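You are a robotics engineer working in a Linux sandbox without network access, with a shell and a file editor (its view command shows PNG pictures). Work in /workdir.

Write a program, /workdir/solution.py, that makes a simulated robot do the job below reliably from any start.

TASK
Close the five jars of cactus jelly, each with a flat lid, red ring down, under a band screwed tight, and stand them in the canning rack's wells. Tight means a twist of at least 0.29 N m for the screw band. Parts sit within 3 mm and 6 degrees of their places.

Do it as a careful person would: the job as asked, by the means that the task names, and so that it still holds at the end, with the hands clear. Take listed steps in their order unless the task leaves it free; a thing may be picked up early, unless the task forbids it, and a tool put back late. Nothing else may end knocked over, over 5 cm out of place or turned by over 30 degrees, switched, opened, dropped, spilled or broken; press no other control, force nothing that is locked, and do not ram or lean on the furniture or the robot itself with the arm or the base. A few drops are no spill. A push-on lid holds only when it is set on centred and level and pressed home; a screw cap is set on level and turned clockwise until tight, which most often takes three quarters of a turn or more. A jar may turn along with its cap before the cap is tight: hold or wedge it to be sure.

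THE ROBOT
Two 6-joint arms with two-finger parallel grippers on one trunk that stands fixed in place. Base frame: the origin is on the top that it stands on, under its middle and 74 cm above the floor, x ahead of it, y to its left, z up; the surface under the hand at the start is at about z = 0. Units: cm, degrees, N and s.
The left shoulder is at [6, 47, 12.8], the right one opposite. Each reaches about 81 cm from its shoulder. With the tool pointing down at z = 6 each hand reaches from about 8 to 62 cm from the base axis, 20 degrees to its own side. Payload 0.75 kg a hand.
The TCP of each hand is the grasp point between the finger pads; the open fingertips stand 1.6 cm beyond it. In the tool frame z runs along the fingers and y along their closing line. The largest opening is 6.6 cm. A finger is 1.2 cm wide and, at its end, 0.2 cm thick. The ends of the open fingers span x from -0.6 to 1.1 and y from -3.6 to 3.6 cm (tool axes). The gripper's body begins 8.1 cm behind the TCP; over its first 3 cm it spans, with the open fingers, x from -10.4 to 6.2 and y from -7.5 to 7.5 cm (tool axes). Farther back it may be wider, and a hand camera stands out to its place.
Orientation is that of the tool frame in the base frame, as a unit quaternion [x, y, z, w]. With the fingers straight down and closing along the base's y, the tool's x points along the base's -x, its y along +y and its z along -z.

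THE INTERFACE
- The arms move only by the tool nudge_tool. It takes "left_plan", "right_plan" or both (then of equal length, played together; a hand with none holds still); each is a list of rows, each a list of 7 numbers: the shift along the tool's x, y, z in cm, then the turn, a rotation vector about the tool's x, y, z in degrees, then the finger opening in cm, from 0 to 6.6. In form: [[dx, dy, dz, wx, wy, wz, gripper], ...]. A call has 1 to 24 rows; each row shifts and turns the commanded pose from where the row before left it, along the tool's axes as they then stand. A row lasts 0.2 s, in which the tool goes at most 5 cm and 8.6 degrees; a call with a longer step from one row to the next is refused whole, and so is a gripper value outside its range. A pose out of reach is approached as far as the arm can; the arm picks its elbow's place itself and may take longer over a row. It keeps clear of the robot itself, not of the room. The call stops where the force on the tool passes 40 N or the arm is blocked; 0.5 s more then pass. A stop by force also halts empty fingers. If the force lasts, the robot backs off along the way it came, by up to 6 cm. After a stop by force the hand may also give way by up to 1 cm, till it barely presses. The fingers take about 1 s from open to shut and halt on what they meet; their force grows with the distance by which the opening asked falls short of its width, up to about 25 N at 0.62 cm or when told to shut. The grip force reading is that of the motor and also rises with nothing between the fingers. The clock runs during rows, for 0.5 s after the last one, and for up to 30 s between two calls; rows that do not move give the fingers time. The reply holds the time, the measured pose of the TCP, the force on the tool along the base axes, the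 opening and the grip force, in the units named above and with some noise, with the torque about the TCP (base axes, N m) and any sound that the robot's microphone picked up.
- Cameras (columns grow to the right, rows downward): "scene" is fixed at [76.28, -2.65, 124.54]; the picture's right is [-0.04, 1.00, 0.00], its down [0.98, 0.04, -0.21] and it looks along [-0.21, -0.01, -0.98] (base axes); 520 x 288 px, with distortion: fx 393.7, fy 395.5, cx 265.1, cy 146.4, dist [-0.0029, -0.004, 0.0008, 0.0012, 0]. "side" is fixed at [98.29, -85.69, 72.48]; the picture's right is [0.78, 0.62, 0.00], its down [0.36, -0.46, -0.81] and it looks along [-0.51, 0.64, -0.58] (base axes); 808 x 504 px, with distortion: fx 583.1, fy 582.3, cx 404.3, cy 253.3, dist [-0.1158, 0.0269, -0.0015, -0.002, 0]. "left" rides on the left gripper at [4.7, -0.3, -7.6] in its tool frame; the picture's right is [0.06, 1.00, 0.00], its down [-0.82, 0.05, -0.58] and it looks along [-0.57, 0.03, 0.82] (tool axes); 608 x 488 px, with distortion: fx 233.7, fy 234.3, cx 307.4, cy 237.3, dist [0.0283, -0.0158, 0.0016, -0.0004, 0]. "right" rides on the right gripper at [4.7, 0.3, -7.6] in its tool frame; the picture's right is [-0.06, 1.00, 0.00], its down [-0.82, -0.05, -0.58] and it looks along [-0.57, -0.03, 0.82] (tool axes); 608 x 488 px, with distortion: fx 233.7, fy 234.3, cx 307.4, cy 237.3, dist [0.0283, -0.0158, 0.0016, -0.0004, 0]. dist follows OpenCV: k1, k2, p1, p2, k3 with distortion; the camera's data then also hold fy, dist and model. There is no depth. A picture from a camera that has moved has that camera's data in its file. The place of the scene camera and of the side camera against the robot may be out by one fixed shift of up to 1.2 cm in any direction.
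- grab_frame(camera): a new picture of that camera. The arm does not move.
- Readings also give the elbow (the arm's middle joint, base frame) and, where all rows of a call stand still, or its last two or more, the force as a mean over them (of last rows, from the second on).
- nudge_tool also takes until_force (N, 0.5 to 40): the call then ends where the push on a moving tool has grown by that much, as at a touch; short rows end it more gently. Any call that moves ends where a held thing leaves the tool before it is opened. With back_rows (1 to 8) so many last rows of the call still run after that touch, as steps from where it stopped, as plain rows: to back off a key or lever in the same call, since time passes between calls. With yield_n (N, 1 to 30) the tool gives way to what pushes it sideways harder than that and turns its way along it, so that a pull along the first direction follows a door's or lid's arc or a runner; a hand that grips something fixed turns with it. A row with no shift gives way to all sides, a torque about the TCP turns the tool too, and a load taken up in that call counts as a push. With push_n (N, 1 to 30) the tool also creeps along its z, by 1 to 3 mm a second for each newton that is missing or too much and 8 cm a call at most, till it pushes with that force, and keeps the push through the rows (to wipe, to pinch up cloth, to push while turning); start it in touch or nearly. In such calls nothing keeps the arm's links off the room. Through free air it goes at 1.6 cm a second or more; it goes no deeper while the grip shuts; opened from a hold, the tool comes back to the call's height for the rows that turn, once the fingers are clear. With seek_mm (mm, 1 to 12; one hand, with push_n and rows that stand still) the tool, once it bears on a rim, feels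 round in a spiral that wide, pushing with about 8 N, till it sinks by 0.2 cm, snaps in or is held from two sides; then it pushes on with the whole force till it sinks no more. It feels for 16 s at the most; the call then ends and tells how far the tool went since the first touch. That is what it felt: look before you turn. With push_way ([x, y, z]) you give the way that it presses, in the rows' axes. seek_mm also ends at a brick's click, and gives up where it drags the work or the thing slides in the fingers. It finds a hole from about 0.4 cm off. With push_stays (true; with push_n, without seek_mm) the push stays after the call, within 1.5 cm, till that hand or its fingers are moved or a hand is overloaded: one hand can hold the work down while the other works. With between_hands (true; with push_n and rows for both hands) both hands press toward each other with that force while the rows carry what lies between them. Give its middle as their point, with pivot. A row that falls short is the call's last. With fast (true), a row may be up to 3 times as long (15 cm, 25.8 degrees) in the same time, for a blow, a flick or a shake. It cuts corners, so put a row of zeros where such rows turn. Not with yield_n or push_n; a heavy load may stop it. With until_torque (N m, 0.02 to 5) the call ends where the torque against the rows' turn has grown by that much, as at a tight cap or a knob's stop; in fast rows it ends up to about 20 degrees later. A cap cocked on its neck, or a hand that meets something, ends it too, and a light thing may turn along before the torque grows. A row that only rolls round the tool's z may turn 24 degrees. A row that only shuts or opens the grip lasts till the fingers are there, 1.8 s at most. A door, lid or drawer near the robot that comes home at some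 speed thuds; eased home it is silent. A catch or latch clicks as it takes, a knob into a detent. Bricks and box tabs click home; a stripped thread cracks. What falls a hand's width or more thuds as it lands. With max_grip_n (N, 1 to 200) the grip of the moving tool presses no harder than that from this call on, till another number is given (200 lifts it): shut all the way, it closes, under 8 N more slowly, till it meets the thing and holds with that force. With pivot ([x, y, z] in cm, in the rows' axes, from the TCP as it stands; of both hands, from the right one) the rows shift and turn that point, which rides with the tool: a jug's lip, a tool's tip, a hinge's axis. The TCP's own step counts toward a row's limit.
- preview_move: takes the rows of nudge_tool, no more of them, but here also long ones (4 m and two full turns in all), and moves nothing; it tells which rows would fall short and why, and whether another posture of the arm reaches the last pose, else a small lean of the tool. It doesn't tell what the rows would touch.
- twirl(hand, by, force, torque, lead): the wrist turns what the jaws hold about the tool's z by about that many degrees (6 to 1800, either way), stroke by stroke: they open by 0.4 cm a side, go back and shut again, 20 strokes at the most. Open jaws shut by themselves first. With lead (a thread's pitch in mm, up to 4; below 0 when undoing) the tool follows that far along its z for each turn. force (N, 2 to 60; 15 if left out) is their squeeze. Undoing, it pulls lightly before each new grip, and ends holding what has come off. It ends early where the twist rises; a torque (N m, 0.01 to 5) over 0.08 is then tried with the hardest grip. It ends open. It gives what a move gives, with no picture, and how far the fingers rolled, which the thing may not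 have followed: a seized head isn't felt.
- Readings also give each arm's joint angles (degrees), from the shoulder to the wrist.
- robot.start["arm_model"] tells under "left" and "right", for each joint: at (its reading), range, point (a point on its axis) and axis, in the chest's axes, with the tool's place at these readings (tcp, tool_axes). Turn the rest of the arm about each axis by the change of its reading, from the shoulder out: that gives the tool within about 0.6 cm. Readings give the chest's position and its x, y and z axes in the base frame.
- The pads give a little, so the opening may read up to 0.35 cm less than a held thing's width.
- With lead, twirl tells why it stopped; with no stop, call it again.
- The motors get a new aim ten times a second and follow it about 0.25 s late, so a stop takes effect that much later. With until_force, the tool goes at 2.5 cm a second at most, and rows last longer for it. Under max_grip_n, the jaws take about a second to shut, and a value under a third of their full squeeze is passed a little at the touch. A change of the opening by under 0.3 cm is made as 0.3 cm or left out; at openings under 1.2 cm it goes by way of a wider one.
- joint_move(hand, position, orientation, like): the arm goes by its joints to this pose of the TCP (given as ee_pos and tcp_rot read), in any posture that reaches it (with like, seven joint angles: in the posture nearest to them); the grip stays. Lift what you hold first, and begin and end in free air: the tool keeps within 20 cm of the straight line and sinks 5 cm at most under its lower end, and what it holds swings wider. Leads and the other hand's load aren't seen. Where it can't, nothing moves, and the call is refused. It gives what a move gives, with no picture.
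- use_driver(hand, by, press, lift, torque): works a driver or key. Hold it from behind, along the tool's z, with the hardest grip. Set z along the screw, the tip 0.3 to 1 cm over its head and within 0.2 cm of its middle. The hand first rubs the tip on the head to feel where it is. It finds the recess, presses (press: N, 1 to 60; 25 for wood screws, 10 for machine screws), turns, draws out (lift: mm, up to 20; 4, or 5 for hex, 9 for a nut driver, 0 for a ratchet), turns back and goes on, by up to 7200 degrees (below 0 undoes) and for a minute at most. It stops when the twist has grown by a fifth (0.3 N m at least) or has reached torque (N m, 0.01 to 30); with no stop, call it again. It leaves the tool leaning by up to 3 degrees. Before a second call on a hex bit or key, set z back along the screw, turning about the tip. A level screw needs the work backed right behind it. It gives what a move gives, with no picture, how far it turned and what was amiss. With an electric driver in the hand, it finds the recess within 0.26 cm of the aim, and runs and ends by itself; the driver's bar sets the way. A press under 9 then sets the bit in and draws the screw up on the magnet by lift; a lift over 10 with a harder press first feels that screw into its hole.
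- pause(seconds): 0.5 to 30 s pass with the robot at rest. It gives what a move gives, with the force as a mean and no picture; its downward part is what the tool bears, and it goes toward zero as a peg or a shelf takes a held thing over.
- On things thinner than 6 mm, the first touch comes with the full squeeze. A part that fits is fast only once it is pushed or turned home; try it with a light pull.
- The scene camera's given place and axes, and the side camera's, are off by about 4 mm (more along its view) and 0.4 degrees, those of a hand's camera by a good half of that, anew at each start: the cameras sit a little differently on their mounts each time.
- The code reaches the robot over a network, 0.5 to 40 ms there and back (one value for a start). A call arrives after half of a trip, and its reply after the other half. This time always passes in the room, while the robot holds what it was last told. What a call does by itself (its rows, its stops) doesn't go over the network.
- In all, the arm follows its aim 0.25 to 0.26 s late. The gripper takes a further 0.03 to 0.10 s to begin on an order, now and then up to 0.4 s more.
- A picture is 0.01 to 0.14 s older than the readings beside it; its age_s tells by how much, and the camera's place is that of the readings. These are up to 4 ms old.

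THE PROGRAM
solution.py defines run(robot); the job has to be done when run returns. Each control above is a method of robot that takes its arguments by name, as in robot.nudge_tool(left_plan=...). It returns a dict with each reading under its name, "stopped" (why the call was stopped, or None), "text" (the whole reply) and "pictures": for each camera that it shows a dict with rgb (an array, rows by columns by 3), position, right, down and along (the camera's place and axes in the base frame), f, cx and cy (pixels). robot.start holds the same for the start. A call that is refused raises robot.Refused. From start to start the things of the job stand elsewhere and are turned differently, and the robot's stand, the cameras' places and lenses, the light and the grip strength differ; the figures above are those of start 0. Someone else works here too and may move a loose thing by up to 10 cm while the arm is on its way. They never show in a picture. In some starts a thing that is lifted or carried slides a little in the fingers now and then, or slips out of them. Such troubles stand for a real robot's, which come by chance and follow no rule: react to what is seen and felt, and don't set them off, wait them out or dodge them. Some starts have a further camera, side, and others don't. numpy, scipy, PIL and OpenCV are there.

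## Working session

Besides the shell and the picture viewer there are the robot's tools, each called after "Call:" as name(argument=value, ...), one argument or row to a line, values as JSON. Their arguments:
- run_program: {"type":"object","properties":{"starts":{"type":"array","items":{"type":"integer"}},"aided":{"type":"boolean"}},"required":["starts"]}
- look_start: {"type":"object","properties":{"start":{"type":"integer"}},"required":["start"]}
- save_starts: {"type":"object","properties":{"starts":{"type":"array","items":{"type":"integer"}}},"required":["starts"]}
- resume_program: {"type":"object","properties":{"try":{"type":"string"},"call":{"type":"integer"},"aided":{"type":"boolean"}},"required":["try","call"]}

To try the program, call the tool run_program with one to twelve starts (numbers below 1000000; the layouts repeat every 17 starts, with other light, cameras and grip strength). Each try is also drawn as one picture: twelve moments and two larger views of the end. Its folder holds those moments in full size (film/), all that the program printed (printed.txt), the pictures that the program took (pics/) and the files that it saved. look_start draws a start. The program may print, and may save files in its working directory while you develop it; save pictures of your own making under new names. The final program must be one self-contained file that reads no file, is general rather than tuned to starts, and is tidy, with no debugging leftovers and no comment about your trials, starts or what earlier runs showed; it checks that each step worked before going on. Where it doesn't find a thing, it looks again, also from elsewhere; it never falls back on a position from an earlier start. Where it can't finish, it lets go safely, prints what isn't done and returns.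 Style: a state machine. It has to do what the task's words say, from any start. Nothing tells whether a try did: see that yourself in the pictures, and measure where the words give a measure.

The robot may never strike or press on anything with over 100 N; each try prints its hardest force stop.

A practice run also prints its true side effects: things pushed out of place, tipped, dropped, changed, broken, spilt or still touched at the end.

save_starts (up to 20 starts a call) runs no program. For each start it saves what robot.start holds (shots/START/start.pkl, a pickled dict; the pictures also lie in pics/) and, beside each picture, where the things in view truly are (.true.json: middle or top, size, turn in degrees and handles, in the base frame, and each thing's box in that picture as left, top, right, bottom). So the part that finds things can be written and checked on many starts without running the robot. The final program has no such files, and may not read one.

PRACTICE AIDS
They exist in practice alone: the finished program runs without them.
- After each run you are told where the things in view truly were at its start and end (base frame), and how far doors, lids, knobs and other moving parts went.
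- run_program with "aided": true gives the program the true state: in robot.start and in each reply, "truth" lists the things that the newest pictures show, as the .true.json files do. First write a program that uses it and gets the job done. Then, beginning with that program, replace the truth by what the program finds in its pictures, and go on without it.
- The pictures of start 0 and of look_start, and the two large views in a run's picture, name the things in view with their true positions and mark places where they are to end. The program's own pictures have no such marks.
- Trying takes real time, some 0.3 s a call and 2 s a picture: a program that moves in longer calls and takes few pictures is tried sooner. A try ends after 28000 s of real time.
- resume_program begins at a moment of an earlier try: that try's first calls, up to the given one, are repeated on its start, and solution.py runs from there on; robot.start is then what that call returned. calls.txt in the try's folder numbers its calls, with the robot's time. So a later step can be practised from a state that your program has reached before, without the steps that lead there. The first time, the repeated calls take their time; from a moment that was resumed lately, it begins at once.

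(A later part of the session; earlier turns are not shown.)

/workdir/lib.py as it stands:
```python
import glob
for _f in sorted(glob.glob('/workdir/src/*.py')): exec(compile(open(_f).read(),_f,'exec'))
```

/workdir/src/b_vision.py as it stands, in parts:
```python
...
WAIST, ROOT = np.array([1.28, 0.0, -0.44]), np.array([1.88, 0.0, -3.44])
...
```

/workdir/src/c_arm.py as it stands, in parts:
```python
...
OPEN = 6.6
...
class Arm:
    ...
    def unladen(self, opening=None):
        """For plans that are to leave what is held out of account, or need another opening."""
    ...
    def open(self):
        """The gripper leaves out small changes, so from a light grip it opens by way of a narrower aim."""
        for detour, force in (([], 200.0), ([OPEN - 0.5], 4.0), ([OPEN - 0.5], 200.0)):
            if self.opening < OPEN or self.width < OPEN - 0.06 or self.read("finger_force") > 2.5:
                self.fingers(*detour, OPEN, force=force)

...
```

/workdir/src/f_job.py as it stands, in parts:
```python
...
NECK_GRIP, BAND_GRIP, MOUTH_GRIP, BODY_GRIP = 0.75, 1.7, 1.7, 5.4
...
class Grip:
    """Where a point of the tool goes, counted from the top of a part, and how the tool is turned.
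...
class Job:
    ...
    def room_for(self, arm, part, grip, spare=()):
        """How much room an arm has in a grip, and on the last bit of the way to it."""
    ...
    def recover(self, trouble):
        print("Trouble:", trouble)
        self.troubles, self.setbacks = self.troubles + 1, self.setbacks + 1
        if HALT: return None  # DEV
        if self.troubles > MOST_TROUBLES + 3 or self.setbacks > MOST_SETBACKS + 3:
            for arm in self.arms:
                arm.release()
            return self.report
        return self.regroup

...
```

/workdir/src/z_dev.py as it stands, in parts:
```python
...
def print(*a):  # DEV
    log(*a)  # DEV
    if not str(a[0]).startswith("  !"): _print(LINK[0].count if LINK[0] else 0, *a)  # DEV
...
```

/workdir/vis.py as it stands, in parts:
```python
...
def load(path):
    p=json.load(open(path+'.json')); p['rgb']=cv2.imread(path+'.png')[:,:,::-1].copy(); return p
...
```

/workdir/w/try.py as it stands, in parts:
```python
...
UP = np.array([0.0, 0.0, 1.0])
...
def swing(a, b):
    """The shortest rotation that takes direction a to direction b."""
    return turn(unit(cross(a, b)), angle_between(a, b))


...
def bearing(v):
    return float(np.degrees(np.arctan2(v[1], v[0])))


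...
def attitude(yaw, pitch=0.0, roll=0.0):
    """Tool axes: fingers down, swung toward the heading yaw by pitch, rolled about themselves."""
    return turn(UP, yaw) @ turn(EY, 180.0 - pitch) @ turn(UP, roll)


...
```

View /workdir/runs/130_start272/film.png

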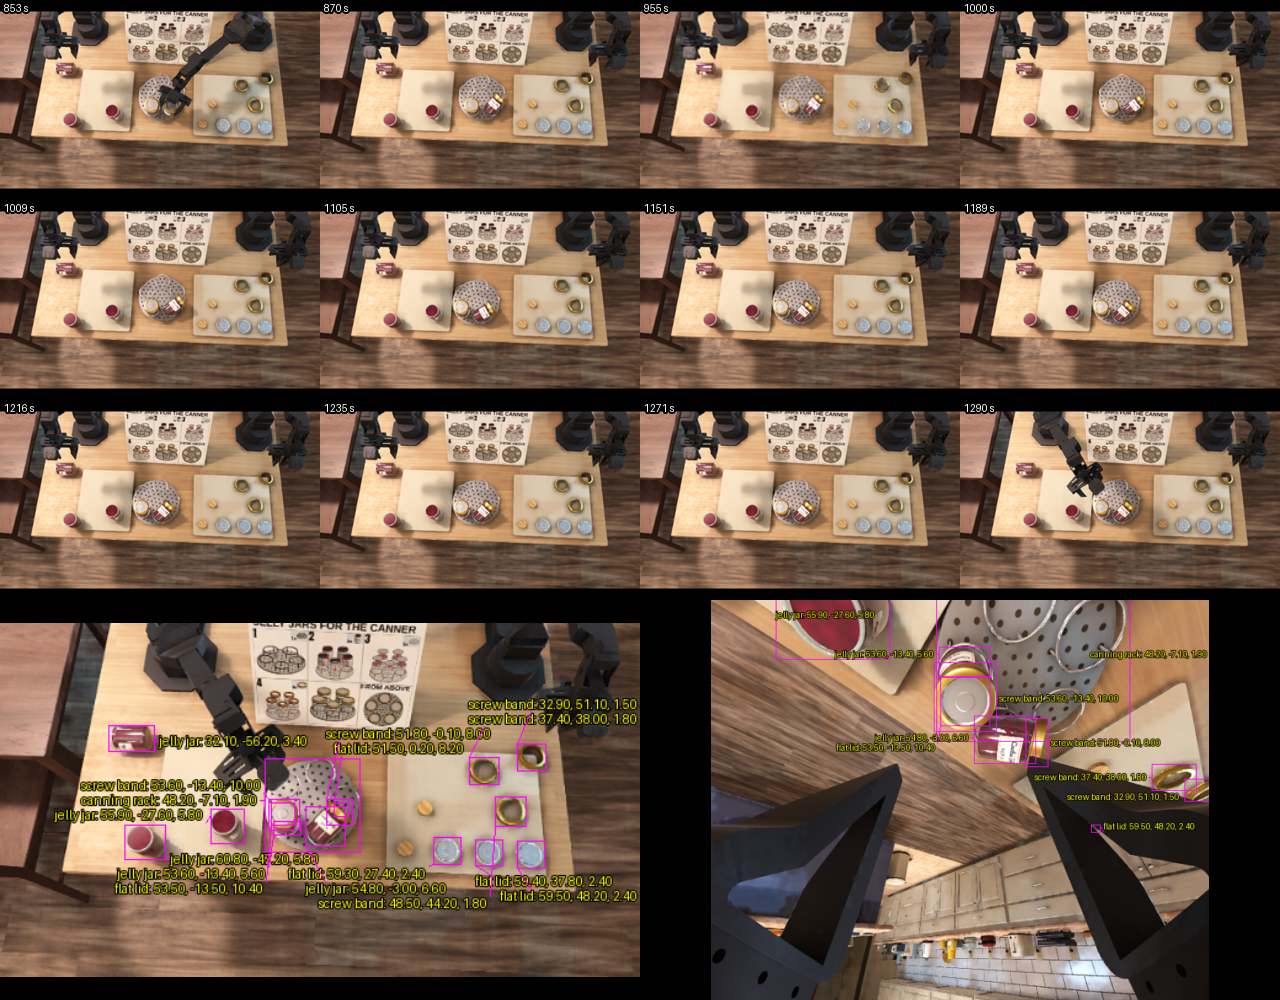

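```bash
cd /workdir && for r in $(ls -d runs/*_start* | sort); do if grep -q "Not done" $r/printed.txt 2>/dev/null; then echo "$(basename $r): $(grep Trouble $r/printed.txt | sed 's/^[0-9]* *//; s/Trouble: //' | uniq -c | head -5 | awk '{$1=$1};1' | cut -c1-60 | tr '\n' ';')"; fi; done | tail -40
```

```text
074_start6: 12 the jar in work is not seen;6 the lid is not where it was;1 the jar in work is not seen;1 the band is not where it was;3 the jar in work is not seen;
074_start8: 4 the jar in work is not seen;1 stopped in row 4 (left hand): the force on the tool passed;3 the jar in work is not seen;2 stopped in row 1 (right hand): the force on the tool passe;2 stopped in row 1 (right hand): the force on the tool passe;
080_start1: 1 the jar is not where it was;4 the jar in work is not seen;1 the jar is not where it was;1 the band is not where it was;2 the jar is not where it was;
080_start10: 6 the jar is not where it was;4 the jar in work is not seen;2 the jar is not where it was;4 the jar in work is not seen;5 the jar is not where it was;
080_start13: 1 the jar is not where it was;4 the jar in work is not seen;3 the jar is not where it was;4 the jar in work is not seen;1 the jar is not where it was;
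080_start14: 1 the jar is not where it was;4 the jar in work is not seen;4 the jar is not where it was;7 the left hand has no room to take the next part;1 the fingers have missed the lid;
080_start16: 1 the right camera gets no view of [ 48. -10. 4.];4 the right camera gets no view of [ 47. -10. 4.];1 the right camera gets no view of [ 48. -10. 4.];3 the right camera gets no view of [ 47. -10. 4.];
080_start9: 1 the jar is not where it was;4 the jar in work is not seen;4 the jar is not where it was;8 the left hand has no room to take the next part;
086_start0: 1 stopped in row 1 (left hand): the force on the tool passed;3 the well is not where it was;1 the lid is not where it was;1 the jar is not where it was;2 the well is not where it was;
086_start13: 1 stopped in row 5 (right hand): the held thing left the too;1 the lid is not where it was;1 stopped in row 4 (right hand): the force on the tool passe;1 stopped in row 8 (right hand): the force on the tool passe;10 the right hand does not reach [62. 0. 15.];
086_start15: 1 stopped in row 7 (right hand): the held thing left the too;4 the jar in work is not seen;1 the jar is not where it was;2 the well is not where it was;9 no further jar is seen;
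086_start16: 17 the jar in work is not seen;1 the jar is not where it was;1 the jar in work is not seen;8 the jar is not where it was;
086_start2: 1 the jar is not where it was;1 stopped in row 7 (left hand): the held thing left the tool;1 stopped in row 6 (right hand): the force on the tool passe;11 the right hand does not reach [45. 11. 14.];
086_start3: 1 stopped in row 1 (left hand): the held thing left the tool;1 stopped in row 1 (left hand): the arm was blocked;11 the left hand does not reach [65. -5. 17.];
086_start5: 1 the jar does not go into its ring;1 the lid does not sit in the fingers as it should;1 stopped in row 7 (left hand): the held thing left the tool;4 the jar in work is not seen;4 no further jar is seen;
086_start8: 1 the closed jar is not where it was;4 the jar in work is not seen;4 the well is not where it was;9 no further jar is seen;
086_start9: 2 the well is not where it was;2 the jar is not where it was;1 the right hand does not reach [34. 18. 15.];11 the right hand does not reach [34. 18. 16.];
091_start173: 1 stopped in row 9 (right hand): the held thing left the too;1 stopped in row 8 (right hand): the held thing left the too;1 the jar in work is not found;1 the jar in work is not seen;1 the jar in work is not found;
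091_start176: 1 the jar is not where it was;1 the jar in work is not seen;1 the jar in work is not found;1 stopped in row 8 (left hand): the force on the tool passed;2 the fingers have pushed the lying jar along;
091_start177: 1 stopped in row 1 (right hand): the held thing left the too;1 stopped in row 9 (right hand): the held thing left the too;4 the jar in work is not seen;2 there is no free way for the left arm;1 the jar in work is not seen;
091_start180: 1 the jar is not where it was;1 the jar in work is not seen;1 stopped in row 7 (left hand): the held thing left the tool;6 the jar in work is not seen;
091_start181: 1 stopped in row 11 (right hand): the held thing left the to;1 the fingers had no room round the lying jar;1 stopped in row 7 (left hand): the held thing left the tool;1 the fingers had no room round the lying jar;1 the lid is not where it was;
091_start184: 8 the right hand has no room to take the next part;1 the right camera gets no view of [59. -4. 4.];5 the right hand has no room to take the next part;3 the lid does not sit in the fingers as it should;1 the fingers have missed the lid;
093_start208: 1 the fingers have missed the band's wall;1 something is in the way above the ring;1 stopped in row 5 (left hand): the force on the tool passed;10 the closed jar has stayed in the fingers;
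093_start210: 1 the fingers have missed the band's wall;1 stopped in row 1 (right hand): the held thing left the too;8 the closed jar stands askew;
093_start212: 1 stopped in row 11 (right hand): the held thing left the to;1 the fingers have pushed the lying jar along;1 the fingers had no room round the lying jar;1 the fingers have pushed the lying jar along;2 the jar in work is not found;
093_start214: 1 stopped in row 1 (left hand): the force on the tool passed;1 stopped in row 1 (left hand): the force on the tool passed;
093_start215: 2 the jar is not where it was;1 the fingers have missed the band's wall;9 the jar is not where it was;
093_start218: 1 the right hand has no room to take the next part;1 stopped in row 1 (left hand): the force on the tool passed;7 stopped in row 4 (left hand): the force on the tool passed;1 stopped in row 5 (left hand): the force on the tool passed;1 stopped in row 4 (left hand): the force on the tool passed;
093_start220: 1 stopped in row 7 (right hand): the held thing left the too;2 the fingers have missed the lid;2 the jar is not where it was;1 stopped in row 6 (right hand): the held thing left the too;8 the fingers have pushed the lying jar along;
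095_start225: 1 stopped in row 1 (left hand): the held thing left the tool;3 the fingers have missed the lid;1 stopped in row 4 (left hand): the held thing left the tool;4 the fingers have missed the lid;
095_start226: 1 stopped in row 15 (right hand): the held thing left the to;1 the fingers had no room round the lying jar;1 the fingers have missed the lid;1 stopped in row 4 (left hand): the held thing left the tool;4 the fingers have missed the lid;
095_start231: 1 stopped in row 8 (left hand): the held thing left the tool;1 stopped in row 5 (left hand): the held thing left the tool;1 the jar in work is not seen;5 the jar in work is not found;
095_start236: 1 stopped in row 1 (right hand): the held thing left the too;8 the jar in work is not seen;
099_start226: 5 the fingers had no room round the fallen jar;
109_start240: 2 the closed jar is not where it was;1 stopped in row 12 (right hand): the held thing left the to;9 the closed jar has stayed in the fingers;
109_start253: 1 the fingers have missed the band's wall;1 stopped in row 9 (left hand): the held thing left the tool;8 no hand has room at the fallen jar;
114_start260: 1 stopped in row 8 (left hand): the held thing left the tool;1 stopped in row 16 (right hand): the held thing left the to;1 the jar in work is not found;1 the jar in work is not seen;4 the jar in work is not found;
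126_start272: 1 the fingers have missed the band's wall;1 stopped in row 8 (right hand): the held thing left the too;1 something is in the way above the ring;1 stopped in row 13 (left hand): the held thing left the too;7 no hand has room at the fallen jar;
128_start276: 12 the closed jar has stayed in the fingers;
```

```bash
cd /workdir && sed -n 366,565p src/f_job.py; sed -n 1098,1112p src/f_job.py
```

```text
    def top_in(self, shot, reach):
        """The top of the jar in work, if a picture shows it standing within this reach of its last place."""
        jar, others = self.work, [*self.stowed.values(), *self.loose("jar")]
        self.room.hide_card(shot)
        kinds, heights = ("band",) if jar.tight else KINDS, (11.0, 13.6) if jar.lost else (jar.centre[2] + 0.4,)
        for height in heights:
            tops = [top for top in parts_in(shot, kinds, height) if apart(top.centre, jar.centre) < reach
                    and -0.7 < top.centre[2] - self.room.support(top.centre) - JAR_HEIGHT < 2.9
                    and (not jar.lost or top.quality > 0.52 and top.shown > 0.6)
                    and all(apart(top.centre, other.centre) > 5 for other in others)]
            if tops:
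                return min(tops, key=lambda top: apart(top.centre, jar.centre))

    def top_of_work(self, arm):
        """The part that is uppermost on the jar in work, and the picture that shows it."""
        jar = self.work
        for distance, pitch in ((15, 20), (26, 15)):
            shot = arm.view(jar.centre, distance, pitch, yaw=self.change)
            if top := self.top_in(shot, 12):
                log("work shows", top.kind, "off %.2f rise %.2f lean %.1f" % (apart(top.centre, jar.centre), top.centre[2] - jar.centre[2], top.lean))  # DEV
                tell(self, "top", top)  # DEV
                return top, shot
        jar.lost = True
        raise Trouble("the jar in work is not seen")

    def place_work(self, at, lost=False):
        """Takes note of where the jar in work stands. An open one that is off the mat is to be fetched anew."""
        jar = self.work
        jar.centre, jar.normal, jar.lost = at_height(at, (self.room.floor if lost else self.room.support)(at) + JAR_HEIGHT), UP, lost
        self.room.forget(jar)
        self.room.parts.append(jar)
        if jar.top == "jar" and not lost and self.room.mat.inside(at, MAT_SIZE) < 2.5:
            self.work = None

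    # ------------------------------------------------------------ planning

    def room_for(self, arm, part, grip, spare=()):
        """How much room an arm has in a grip, and on the last bit of the way to it."""
        least = np.inf
        for stop in grip.stops:
            if (q := arm.posture(grip.point, part.centre + stop, grip.r)) is None:
                return -np.inf
            least = min(least, arm.room_at(q, (part, *spare)), arm.ease(q))
        return least

    def best_grip(self, arm, parts, grips, spare=(), enough=0.75 * BERTH):
        """The first of these parts and its grips that has enough room, or else the one with the most."""
        tried = []
        for part in parts:
            for grip in grips(part):
                tried.append((self.room_for(arm, part, grip, spare), part, grip))
                if tried[-1][0] > enough:
                    return part, grip
        gap, part, grip = max(tried, key=lambda option: option[0], default=(-1, None, None))
        log("  ! little room", arm.hand, "%.2f" % gap)  # DEV
        if gap < -min(0.1 * self.setbacks, 0.4):
            raise Trouble(f"the {arm.hand} hand has no room to take the next part" if tried else "a part is missing")
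        return part, grip

    def jar_in(self, well):
        return Part("closed jar", at_height(wells_of(self.room.rack)[well], RACK_FLOOR + CLOSED_HEIGHT))

    def waiting_jars(self):
        """The open jars in the order in which they are taken: those that crowd the rack go first."""
        return sorted(self.loose("jar"), key=lambda jar: apart(jar.centre, self.room.rack.origin))

    def gaps_round(self, jar):
        """By arm and pitch, the room in each grip on a closed jar: to the card, each well's jar and each waiting jar."""
        others, tables = [*map(self.jar_in, range(WELLS)), *self.waiting_jars()], {}
        for arm, pitch in itertools.product((self.left, self.right), ROOT_PITCHES):
            table = [np.full(1 + len(others), -np.inf)]
            for grip in root_grips(arm.facing(jar.centre), pitch):
                postures = [arm.posture(grip.point, jar.centre + stop, grip.r) for stop in grip.stops]
                if all(q is not None for q in postures):
                    points = np.vstack([arm.bulk(q) for q in postures])
                    gaps = [self.room.card_distance(points) - 0.5, *(other.distance(points).min() + 0.3 for other in others)]
                    table.append(np.minimum(gaps, min(map(arm.ease, postures))))
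            tables[arm, pitch] = np.array(table)
        return tables

    def plan(self, closed_jar=None, stands_in=None):
        """The least crowded way to fill the rack, as moves: the cost, the well, the arm and its pitch.

        A jar that neither arm can take all the way is handed over in a well that both reach."""
        free, waiting = set(range(WELLS)) - set(self.stowed), 1 + WELLS + np.arange(len(self.waiting_jars()))
        places = {well: self.gaps_round(self.jar_in(well)) for well in free}
        places["station"] = self.gaps_round(Part("closed jar", self.station + CLOSED_HEIGHT * UP))
        places["here"] = self.gaps_round(closed_jar) if closed_jar else places["station"]

        @cache
        def move(source, well, filled):
            standing = [0, *(1 + k for k in (*self.stowed, *filled)), *waiting[len(filled):]]
            costs = {way: 0.15 + 0.3 * (way[1] / 70) ** 6 + 0.6 * (source == "here") * self.tried.count((well, *way))
                     + sum(crowding(places[end][way][:, standing].min(1).max()) for end in (source, well)) for way in places[well]}
            way = min(costs, key=costs.get)
            return 0.0 if source == "here" and well == stands_in else costs[way], well, *way

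        def filling(well, filled):
            source = "station" if filled else "here"
            vias = free - filled - {well, None if filled else stands_in}
            ways = [[move(source, well, filled)]] + [[move(source, via, filled), move(via, well, filled)] for via in vias]
            return min(ways, key=cost)

        plan = min(([step for n, well in enumerate(order) for step in filling(well, frozenset(order[:n]))]
                    for order in itertools.permutations(free)), key=cost)
        log("plan", [("%.2f" % c, w, a.hand[0], int(p)) for c, w, a, p in plan])  # DEV
        return plan

    def room_to_deliver(self, arm, spot, pitch):
        jar = Part("jar", spot + JAR_HEIGHT * UP)
        return max(self.room_for(arm, jar, grip, self.room.parts) for grip in neck_grips(arm.facing(spot), pitch)[:5])

    def station_cost(self, spot):
        if self.left.posture(PAD, spot + 17 * UP, attitude(self.left.facing(spot))) is None:
            return np.inf
        lids = sorted(apart(lid.centre, spot) for lid in self.loose("lid")) + [np.inf] * 2
        gaps = [2 * (lids[0] - 6.5), lids[1] - 10.5, max(self.room_to_deliver(self.right, spot, pitch) for pitch in (45, 50, 55))]
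        return crowding(np.array(gaps)).sum() + 0.1 * len(self.bands_near(spot))

    def best_station(self):
        """The jars are closed near the corner of the mat that both hands reach; the mat keeps them from turning."""
        corner = np.array([3.8, 3.8, 0.0]) - np.array([*MAT_SIZE, 0.0]) / 2
        return min((self.room.mat.world(corner + [x, y, MAT_TOP]) for x in (0, 1.5, 3.5, 6) for y in (0, 2)), key=self.station_cost)

    def bands_near(self, spot):
        return [band for band in self.loose("band") if apart(band.centre, spot) < 8.5]

    def free_spot(self, arm):
        """The spot of an arm's mat or board with the most room round it."""
        fixture, extent, room, reach = (self.room.mat, MAT_SIZE, 11.0, 42) if arm is self.left else (self.room.board, BOARD_SIZE, 18.0, 48)
        spots = fixture.world(box(*np.outer(np.array(extent) / 2 - 4.6, [-1, 1]), (MAT_TOP, MAT_TOP)))
        others = [self.station, self.station + 2 * EY, self.room.rack.origin, *(part.middle for part in self.room.parts)]
        return max(spots, key=lambda spot: min(room, *(apart(spot, at) for at in others)) - 0.03 * abs(apart(spot, arm.shoulder) - reach))

    def carrying_attitude(self, arm, place):
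        """The tool's axes for setting down what it holds, from the side that has room; a jar may lean a little for reach."""
        held, options = arm.held, []
        level = levelled(arm.pose[1], held)
        yaw, top = arm.facing(place) - bearing(cross(level[:, 1], UP)), Part(held.kind, place + BULK[held.kind][1] * UP)
        for lean, off in itertools.product((0, 3, 6) if arm.load else (0,), (*YAWS, 40, -40)):
            grip = Grip(held.centre, 0 * UP, turn(UP, yaw + off) @ turn(level[:, 1], -lean) @ level)
            with arm.unladen():
                options.append((min(self.room_for(arm, top, grip, [self.work]), 0.75 * BERTH) - 0.2 * lean, grip.r))
        return max(options, key=lambda option: option[0])[1]

    # ------------------------------------------------------------ getting ready

    def survey(self):
        for arm in (self.right, self.left):
            arm.park()
        self.room.fit(self.scene(), [arm.shoulder for arm in self.arms])
        yaws = [self.calibrate(arm) for arm in self.arms]
        if apart(self.room.rack_in(self.scene()).origin, self.room.rack.origin) > 1.0:
            raise Trouble("the rack has been moved")
        self.room.rack = Spot(*self.room.rack.origin[:2], yaws[-1])
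        log("rack", self.room.rack.origin, yaws)  # DEV
        for arm in (self.right, self.left):
            self.search(arm)
        return self.choose_station

    def choose_station(self):
        self.station = self.best_station()
        log("station", self.station, len(self.room.parts))  # DEV
        return self.draw_rack if max(move[0] for move in self.plan()) > 1.0 else self.next_step

    def draw_rack(self):
        """Where a well is beyond the easy reach of both hands, the empty rack is drawn a little nearer."""
        room, rack = self.room, self.room.rack

        def drawn(ring):
            return Spot(*(rack.origin + DRAW_BY * unit(at_height(ring - rack.origin, 0)))[:2], rack.yaw)

        def cost_after(ring):
            room.rack = drawn(ring)
            blocked = max(room.mat.inside(room.rack.origin, MAT_SIZE), room.board.inside(room.rack.origin, BOARD_SIZE)) > -RACK_RADIUS
            moves, room.rack = [(np.inf,)] if blocked else self.plan(), rack
            return cost(moves)

        ring = Part("well", min(wells_of(rack), key=cost_after))
        goal = drawn(ring.centre)
        hooks = [(arm, grip) for arm in self.arms for grip in ring_hooks(unit(goal.origin - rack.origin), arm.facing(ring.centre))]
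        arm, grip = max(hooks, key=lambda hook: min(self.room_for(hook[0], ring, hook[1], [rack]), BERTH))
        self.make_way_for(arm).fingers(0.0)
        above, *sweep = ring.centre + grip.stops
        arm.travel(grip.point, above, grip.r, exact=0.2)
        for at, step in zip(sweep, (0.6, 0.25, 0.5, 0.8)):
            arm.put(grip.point, at, step=step)
            log("draw", arm.pose[0] + arm.pose[1] @ grip.point - at, arm.read("contact_force"))  # DEV
        arm.open()
        room.rack = find_rack(arm.view(at_height(goal.origin, WELL_HEIGHT), 26, 25), goal, 4.0)
        log("drawn", room.rack.origin - rack.origin, room.rack.yaw - rack.yaw, room.rack.origin)  # DEV
        if apart(room.rack.origin, goal.origin) > DRAW_BY / 2:
            raise Trouble("the rack has not come along")
        return self.next_step

    def next_step(self):
        """Goes on with the jar in work, or else makes room for the next one and fetches it."""
        if self.work:
            return self.find_work if self.work.lost else self.inspect_closed_jar if self.work.tight else self.inspect_station
    def right_closed_jar(self):
        """A closed jar that leans is taken along its own axis, from whichever side has room, and stood up."""
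        jar, stops = self.work.closed, ((0.0, 0.0), (0.0, 5.0), (-6.0, 10.0))
        ways = [(arm, grip, pitch) for arm, pitch, yaw in itertools.product(self.arms, (44, 32, 54), range(0, 360, 72))
                for grip in root_grips(yaw, pitch, jar.normal, stops)]
        rooms = [min(self.room_for(arm, jar, grip, [self.work]), BERTH) - 0.3 * self.tried.count((arm, pitch)) for arm, grip, pitch in ways]
        arm, grip, pitch = ways[int(np.argmax(rooms))]
        log("askew", arm.hand, pitch, grip.r[:, 2], max(rooms))  # DEV
        if max(rooms) < -0.4:
            self.room.forget(self.work)
            return partial(self.push_clear, self.room.learn(Part("lying closed jar", jar.centre, jar.normal)))
        self.tried.append((arm, pitch))
        self.make_way_for(arm).open()
        self.lift_closed_jar(arm, grip, pitch)
        return partial(self.bring_jar, arm)
```

```bash
cd /workdir && sed -n 1,60p src/c_arm.py | grep -n "^[A-Z_, ]* =" ; grep -n "^[A-Z_, ]* =" src/a_base.py src/b_vision.py src/d_find.py src/e_room.py | cut -c1-220; grep -n "def lying_jars_in" -A50 src/d_find.py; grep -n "def locate_lying" -A40 src/*.py
```

```text
5:OPEN = 6.6
6:JOINTS = [0, 1, 3, 4, 5, 6]
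7:BACKLASH = np.array([0.25, 0.2, 0.56, 0.1, 0.16, 0.33])
8:SOFTNESS = np.array([0.23, 0.23, 0.25, 0.0, 0.0, 0.0])  # degrees per N m
10:ERROR_SPREAD = np.array([1.5, 0.6, 0.6, 3.0, 3.0, 3.0, 1.0, 0.4, 0.5, 0.3, 0.3, 0.3, 0.4, 0.4, 0.4])
14:PALM = np.vstack([box((-2.5, 2.5), (-7.5, 7.5), (-8.1, -11.1)), box((-10.4, -6.0), (-2.2, 2.2), (-8.0, -12.0)),
16:FINGER = np.vstack([box((-2.0, 2.35), (0.75, 4.3), (-5.6, -8.0)), *(
20:UPPER_ARM = np.vstack([box((12.0, 30.0), (-2.2, 2.2), (-1.4, -1.4), 1.2), box((28.3, 28.3), (-4.7, 4.7), (-7.6, -1.4), 1.2)]) @ turn(EY, 11.3)
21:FOREARM = np.vstack([box((0.0, 6.0), (-5.1, 5.1), (-1.7, -1.7), 1.5), box((7.5, 30.0), (-2.4, 2.4), (-2.2, -2.2), 1.6)])
22:BERTH, LOW_BERTH = 2.0, 1.4  # the room that the arms like to keep round them, and what will do to keep a jar low
23:LEAST_BEND = 32.0  # a straighter elbow is hard to steer
src/a_base.py:11:RADIAN = np.pi / 180
src/a_base.py:12:UP = np.array([0.0, 0.0, 1.0])
src/a_base.py:13:EX, EY = np.array([1.0, 0.0, 0.0]), np.array([0.0, 1.0, 0.0])
src/b_vision.py:5:GREY, RED, GOLD, JELLY = range(4)
src/b_vision.py:6:ALL, NEAR, FAR, WALL, FOOT = 0, 1, -1, 2, 3
src/b_vision.py:9:BULK = {"lid": (3.36, 0.3), "band": (3.7, 1.65), "jar": (3.4, 9.6), "closed jar": (3.7, 10.02), "lying jar": (3.4, 9.6),
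src/b_vision.py:14:EDGES = {
src/b_vision.py:30:FLANK = [(3.41, 6.0, 5.0, WALL, GREY, 0), (3.1, 6.0, 5.0, WALL, GREY, 0), (3.1, 6.0, 5.0, WALL, RED, -1),
src/b_vision.py:33:PLATE_RADIUS = 10.2
src/b_vision.py:36:TIP_Z, TIP_FRONT, TIP_BACK, TIP_THICK = 1.56, -0.09, 0.88, 0.21
src/b_vision.py:37:FRONT_EDGE, BACK_EDGE = np.array([-1.09, 0.30, -3.0]), np.array([0.30, 0.64, -1.5])
src/b_vision.py:38:PAD, HEEL = np.array([0.4, 0.0, TIP_Z]), np.array([TIP_BACK, 0.0, TIP_Z])
src/b_vision.py:40:WAIST, ROOT = np.array([1.28, 0.0, -0.44]), np.array([1.88, 0.0, -3.44])
src/b_vision.py:41:BLADE = np.array([1.44, 0.0, -1.25])  # and here its body, when it lies
src/d_find.py:5:USUAL_TOP = {"lid": 2.58, "band": 2.65, "jar": 10.6}
src/e_room.py:5:CARD_SIZE, CARD_LEAN = (30.4, 42.0), 28.0
src/e_room.py:6:MAT_SIZE, MAT_TOP = (32.8, 40.2), 1.0
src/e_room.py:7:BOARD_SIZE = (33.0, 27.6)
src/e_room.py:8:RACK_RADIUS, RACK_FLOOR = 12.3, 0.8
src/e_room.py:9:WELLS, WELL_CIRCLE, WELL_HEIGHT = 5, 8.33, 3.65
70:def lying_jars_in(shot, kind, floor):
71-    """The jars that lie flat, or propped up on something. floor gives the height under a point."""
72-    found = []
73-    for patch in jelly_patches(shot, 26):
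74-        jar = fallen_jar_at(shot, kind, patch, floor(patch), [(0.0, BULK["jar"][0])])
75-        if jar.quality < 0.5:
76-            propped = fallen_jar_at(shot, kind, patch, floor(patch), [(0.05, 7.0), (0.5, 5.2), (1.2, 5.6)])
77-            rests = -1.2 < propped.outline()[:, 2].min() < WELL_HEIGHT + 1.0 and propped.middle[2] > floor(patch) + 4.0
78-            if rests and propped.lean > 8 and propped.quality > max(jar.quality + 0.08, 0.48) and propped.shown > 0.7:
79-                jar = propped
80-        found.append(jar)
81-    return [jar for jar in found if jar.quality > 0.43 and jar.shown > 0.55]
82-
83-
84-def on_plane(shot, point, height):
85-    """Where the line of sight through a point meets a level plane."""
86-    way = point - shot.origin
87-    return shot.origin + way * (height - shot.origin[2]) / way[2]
88-
89-
90-def adjust(arm, shots, kinds):
91-    """Calibrates an arm by pictures of the parts as they lie."""
92-    places = {}
93-    for rough in (True, False):
94-        arm.model.sightings = []
95-        for shot in shots:
96-            arm.place(shot)
97-            for part in parts_in(shot, kinds, USUAL_TOP[kinds[0]], rough):
98-                at = on_plane(shot, part.centre, USUAL_TOP[part.kind])
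99-                near = [key for key in places if key[0] == part.kind and apart(places[key], at) < 4.5]
100-                if part.shown > 0.6 and size(at - shot.origin) < (33 if rough else 38):
101-                    arm.note(shot, near[0] if near else (part.kind, at.tobytes()), [np.nan, np.nan, at[2]], part)
102-            if rough and arm.model.sightings:
103-                places = arm.model.calibrate()
104-    if len(arm.model.sightings) < 6:
105-        raise Trouble(f"the {arm.hand} camera sees too few parts to be calibrated")
106-    arm.model.calibrate()
src/d_find.py:39:def locate_lying(shot, jar, floor, reach):
src/d_find.py-40-    """Fits a jar near a guess. One that lies flat is kept on the floor; one that is propped up may be seen by its top."""
src/d_find.py-41-    kind, flat = jar.kind, not jar.normal[2]
src/d_find.py-42-    face_on = not flat and unit(shot.origin - jar.centre) @ jar.normal > 0.7
src/d_find.py-43-    edges, (radius, height) = {"lying jar": "jar", "lying closed jar": "band"}[kind] if face_on else kind, BULK[kind]
src/d_find.py-44-    for reach, deep, lean in ((reach, 0.6, 10.0), (0.5, 0.1, 3.0), (0.0, 0.1, 3.0)):
src/d_find.py-45-        jar = locate(shot, edges, jar.centre, jar.normal, reach, deep if flat else deep + 0.4 * reach, lean if flat else 1.5 * lean)
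src/d_find.py-46-        jar.kind = kind
src/d_find.py-47-        if flat:
src/d_find.py-48-            middle, jar.normal = on_plane(shot, jar.middle, floor + radius), heading(bearing(jar.normal))
src/d_find.py-49-            jar.centre = middle + height / 2 * jar.normal
src/d_find.py-50-    return jar
src/d_find.py-51-
src/d_find.py-52-
src/d_find.py-53-def jelly_patches(shot, reach):
src/d_find.py-54-    points, pixels = ground_plan(shot, BULK["jar"][0], reach, 2)
src/d_find.py-55-    jelly = cv2.GaussianBlur(np.float32(jelly_share(shot.pick(shot.image, pixels)) > 0.8) * shot.shows(pixels), (0, 0), 6)
src/d_find.py-56-    return points[(jelly == cv2.dilate(jelly, np.ones((13, 13)))) & (jelly > 0.2)]
src/d_find.py-57-
src/d_find.py-58-
src/d_find.py-59-def fallen_jar_at(shot, kind, patch, floor, slants):
src/d_find.py-60-    """A patch of jelly is tried as a jar that is turned every way. The slants are given with the heights of its middle."""
src/d_find.py-61-    def fit(middle, normal, reach):
src/d_find.py-62-        return locate_lying(shot, Part(kind, middle + BULK[kind][1] / 2 * normal, normal), floor, reach)
src/d_find.py-63-
src/d_find.py-64-    fits = [fit(on_plane(shot, patch, height), unit(heading(yaw) + rise * UP), 3.5) for rise, height in slants for yaw in range(0, 360, 20)]
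src/d_find.py-65-    jar = max(fits, key=lambda fit: fit.quality * fit.shown)
src/d_find.py-66-    ways = [jar] if jar.normal[2] > 0.3 else [jar, fit(jar.middle, -jar.normal, 0.6)]
src/d_find.py-67-    return max(ways, key=lambda way: mouth_shows(shot, way) + 0.3 * way.quality)
src/d_find.py-68-
src/d_find.py-69-
src/d_find.py-70-def lying_jars_in(shot, kind, floor):
src/d_find.py-71-    """The jars that lie flat, or propped up on something. floor gives the height under a point."""
src/d_find.py-72-    found = []
src/d_find.py-73-    for patch in jelly_patches(shot, 26):
src/d_find.py-74-        jar = fallen_jar_at(shot, kind, patch, floor(patch), [(0.0, BULK["jar"][0])])
src/d_find.py-75-        if jar.quality < 0.5:
src/d_find.py-76-            propped = fallen_jar_at(shot, kind, patch, floor(patch), [(0.05, 7.0), (0.5, 5.2), (1.2, 5.6)])
src/d_find.py-77-            rests = -1.2 < propped.outline()[:, 2].min() < WELL_HEIGHT + 1.0 and propped.middle[2] > floor(patch) + 4.0
src/d_find.py-78-            if rests and propped.lean > 8 and propped.quality > max(jar.quality + 0.08, 0.48) and propped.shown > 0.7:
src/d_find.py-79-                jar = propped
```

```bash
cd /workdir && cat > w/tip.py <<'E'
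from ld import *
import lib
lib.log=lambda *a: None
for c in (596,655):
    job,state=pickle.load(open('runs/130_start272/state_%d.pkl'%c,'rb'))
    jar=state.args[0]; print(c,jar.centre,jar.normal,jar.lean)
    stops=((0.0,0.0),(0.0,5.0),(-6.0,10.0))
    for arm in job.arms:
      for pitch in (20,32,44,54,62):
        out=[]
        for off in range(-60,61,15):
            g=Grip(ROOT,-BAND_GRIP*jar.normal,swing(UP,jar.normal)@attitude(bearing(jar.normal)+off,pitch),stops,jar.normal)
            with arm.unladen(OPEN):
                out.append(job.room_for(arm,jar,g))
        print(arm.hand,pitch,np.round(out,1),g.r[:,2])
E
PYTHONPATH=/workdir:$PYTHONPATH python w/tip.py; grep -n "def attitude" -A8 src/*.py; grep -n "def room_at" -A22 src/c_arm.py; grep -n "    def distance" -A28 src/e_room.py; grep -n "def mouth_shows" -A14 src/*.py
```

```text
596 [47.13  5.39  8.44] [-0.71  0.62  0.34] 70.26442837152129
left 20 [-inf -inf -inf -inf -inf -inf -inf -inf -inf] [ 0.42 -0.77 -0.48]
left 32 [-inf -inf -inf -inf  -0. -inf -inf -inf -inf] [ 0.23 -0.81 -0.54]
left 44 [-inf -inf -inf -inf -0.3 -inf -inf -inf -inf] [ 0.02 -0.82 -0.57]
left 54 [-inf -inf -inf -inf -0.6 -inf -inf -inf -inf] [-0.15 -0.8  -0.58]
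left 62 [-inf -inf -inf -inf -1.1 -inf -inf -inf -inf] [-0.29 -0.77 -0.57]
right 20 [-inf -inf -inf -inf -inf -inf -inf -inf -inf] [ 0.42 -0.77 -0.48]
right 32 [-inf -inf -inf -inf -inf -inf -inf -inf -inf] [ 0.23 -0.81 -0.54]
right 44 [-2.4 -inf -inf -inf -inf -inf -inf -inf -inf] [ 0.02 -0.82 -0.57]
right 54 [-0.9 -0.5 -inf -inf -inf -inf -inf -inf -inf] [-0.15 -0.8  -0.58]
right 62 [-1.  -0.6 -inf -inf -inf -inf -inf -inf -inf] [-0.29 -0.77 -0.57]
655 [52.79  1.6   8.08] [-0.45  0.85  0.27] 74.26450717783227
left 20 [-inf -inf -inf -inf -0.2 -inf -inf -inf -inf] [ 0.14 -0.9  -0.42]
left 32 [-inf -inf -1.8 -1.2 -0.4 -inf -inf -inf -inf] [-0.05 -0.87 -0.49]
left 44 [-inf -inf -1.8 -1.7 -1.  -0.7 -inf -inf -inf] [-0.25 -0.81 -0.53]
left 54 [-inf -inf -1.9 -1.6 -inf -inf -inf -inf -inf] [-0.4  -0.73 -0.55]
left 62 [-inf -inf -1.9 -inf -inf -inf -inf -inf -inf] [-0.52 -0.65 -0.55]
right 20 [-inf -inf -inf -inf -inf -inf -inf -inf -inf] [ 0.14 -0.9  -0.42]
right 32 [-inf -inf -inf -inf -inf -inf -inf -inf -inf] [-0.05 -0.87 -0.49]
right 44 [-inf -inf -inf -inf -inf -inf -inf -inf -inf] [-0.25 -0.81 -0.53]
right 54 [-inf -inf -inf -inf -inf -inf -inf -inf -inf] [-0.4  -0.73 -0.55]
right 62 [-1.7 -inf -inf -inf -inf -inf -inf -inf -inf] [-0.52 -0.65 -0.55]
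src/a_base.py:75:def attitude(yaw, pitch=0.0, roll=0.0):
src/a_base.py-76-    """Tool axes: fingers down, swung toward the heading yaw by pitch, rolled about themselves."""
src/a_base.py-77-    return turn(UP, yaw) @ turn(EY, 180.0 - pitch) @ turn(UP, roll)
src/a_base.py-78-
src/a_base.py-79-
src/a_base.py-80-def spokes(normal, count):
src/a_base.py-81-    a = unit(cross(normal, EY if abs(normal[1]) < 0.9 else EX))
src/a_base.py-82-    t = np.linspace(0, 2 * np.pi, count, endpoint=False)[:, None]
src/a_base.py-83-    return np.cos(t) * a + np.sin(t) * cross(normal, a)
313:    def room_at(self, q, spare=()):
314-        if q is None:
315-            return -np.inf
316-        points, mount = self.bulk(q), Part("arm's foot", self.shoulder + 4 * UP)
317-        return min(self.room.distance(points, spare), mount.distance(points[:len(PALM)]).min())
318-
319-    def raised(self, q, level):
320-        """The posture lifted till the hand is above a level, and drawn in as far as keeps the elbow bent and off the card."""
321-        (p, r), rise = self.model.true_chain(q)[:2], level - self.bulk(q)[:-len(UPPER_ARM) - len(FOREARM), 2].min()
322-        wanted, options = min(self.room.card_distance(self.bulk(q)) - 0.1, BERTH), [(-np.inf, q)]
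323-        for pull in (0.0, 0.3, 0.6, 1.0) if rise > 0 else ():
324-            lifted = self.posture(np.zeros(3), p + rise * (UP - pull * heading(self.facing(p))), r, q)
325-            if lifted is not None:
326-                options.append((min(self.room.card_distance(self.bulk(lifted)), wanted) + min(self.ease(lifted) - 1, 0), lifted))
327-                if options[-1][0] == wanted:
328-                    break
329-        return max(options, key=lambda option: option[0])[1]
330-
331-    def stages(self, q0, q1, step):
332-        """Into how many steps of this length the move between two postures falls."""
333-        (p0, r0), (p1, r1) = self.model.true_chain(q0)[:2], self.model.true_chain(q1)[:2]
334-        spin = max(size(to_vector(r0.T @ r1)), np.abs(q1 - q0).max())
335-        return int(np.ceil(max(size(p1 - p0) / step, spin / (1.8 * step))))
161:    def distance(self, points, spare=()):
162-        """The least distance of these points from the card, the rack and the parts, but for the spared ones."""
163-        card = self.card_distance(points)
164-        solids = [part for part in self.parts if part not in spare]
165-        if self.rack not in spare and points[:, 2].min() < WELL_HEIGHT + 3:
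166-            solids += [Part("plate", self.rack.origin + RACK_FLOOR * UP), *(Part("well", well + 0.2 * UP) for well in wells_of(self.rack))]
167-        return float(min([card, 5 * card, *(solid.distance(points).min() for solid in solids)]))
168-
169-    def hide_card(self, shot):
170-        """Its drawings of bands and jars are not to be taken for parts."""
171-        face = box((-CARD_SIZE[0], 0), np.array([-0.5, 0.5]) * CARD_SIZE[1], (0, 0))
172-        shot.hide_ahead(self.card.world(face @ turn(EY, 90 - CARD_LEAN).T), 2)
173-
174-    def of_kind(self, *kinds):
175-        return [part for part in self.parts if part.kind in kinds]
176-
177-    def at(self, part):
178-        """What is now known to be in a part's place."""
179-        return next((known for known in self.of_kind(part.kind) if apart(known.centre, part.centre) < 3.5), part)
180-
181-    def forget(self, *parts):
182-        self.parts = [part for part in self.parts if part not in parts]
183-
184-    def learn(self, part):
185-        """Takes note of a part, in place of whatever was known to be there."""
186-        self.forget(*[known for known in self.parts if apart(known.middle, part.middle) < 3.5])
187-        self.parts.append(part)
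188-        return part
src/d_find.py:31:def mouth_shows(shot, jar):
src/d_find.py-32-    """A jar's mouth has a pale rim or a golden band, while the wood shows through its foot."""
src/d_find.py-33-    out, closed = spokes(jar.normal, 36), jar.kind == "lying closed jar"
src/d_find.py-34-    back, radius = (0.85, 3.55) if closed else (0.27, 3.2)
src/d_find.py-35-    r, g, b = shot.colours((jar.centre - back * jar.normal + radius * out)[out @ unit(shot.origin - jar.centre) > 0.4]).T
src/d_find.py-36-    return np.median(1 - b / (1.6 * g + 6) if closed else b / (r + 15)) if len(r) > 2 else 0.7
src/d_find.py-37-
src/d_find.py-38-
src/d_find.py-39-def locate_lying(shot, jar, floor, reach):
src/d_find.py-40-    """Fits a jar near a guess. One that lies flat is kept on the floor; one that is propped up may be seen by its top."""
src/d_find.py-41-    kind, flat = jar.kind, not jar.normal[2]
src/d_find.py-42-    face_on = not flat and unit(shot.origin - jar.centre) @ jar.normal > 0.7
src/d_find.py-43-    edges, (radius, height) = {"lying jar": "jar", "lying closed jar": "band"}[kind] if face_on else kind, BULK[kind]
src/d_find.py-44-    for reach, deep, lean in ((reach, 0.6, 10.0), (0.5, 0.1, 3.0), (0.0, 0.1, 3.0)):
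src/d_find.py-45-        jar = locate(shot, edges, jar.centre, jar.normal, reach, deep if flat else deep + 0.4 * reach, lean if flat else 1.5 * lean)
```

```bash
cd /workdir && ls runs/130_start272/pics | sed -n 1,60p | grep png | tr '\n' ' '; cat w/cs.py
```

```text
614_left.png 616_scene.png 618_right.png 621_left.png 623_left.png 625_left.png 627_left.png 629_left.png 631_left.png 633_scene.png 635_right.png 638_left.png 640_left.png 642_left.png 644_left.png 646_left.png 648_left.png 650_left.png 652_left.png 654_left.png 656_left.png 660_right.png 663_left.png 673_scene.png 675_left.png 677_scene.png 679_right.png 682_left.png 684_left.png 686_left.png import sys,cv2,numpy as np,glob
run,cols,z=sys.argv[1],int(sys.argv[2]),float(sys.argv[3])
ims=[]
for n in sys.argv[4].split(','):
    f=glob.glob('runs/%s/pics/%03d_*.png'%(run,int(n)))[0]
    im=cv2.imread(f); im=cv2.resize(im,(int(608*z),int(488*z)),interpolation=cv2.INTER_AREA)
    cv2.putText(im,f.split('/')[-1],(3,14),0,0.5,(0,255,0),1); ims.append(im)
while len(ims)%cols: ims.append(ims[0]*0)
cv2.imwrite('w/a.png',np.vstack([np.hstack(ims[i:i+cols]) for i in range(0,len(ims),cols)]))
```

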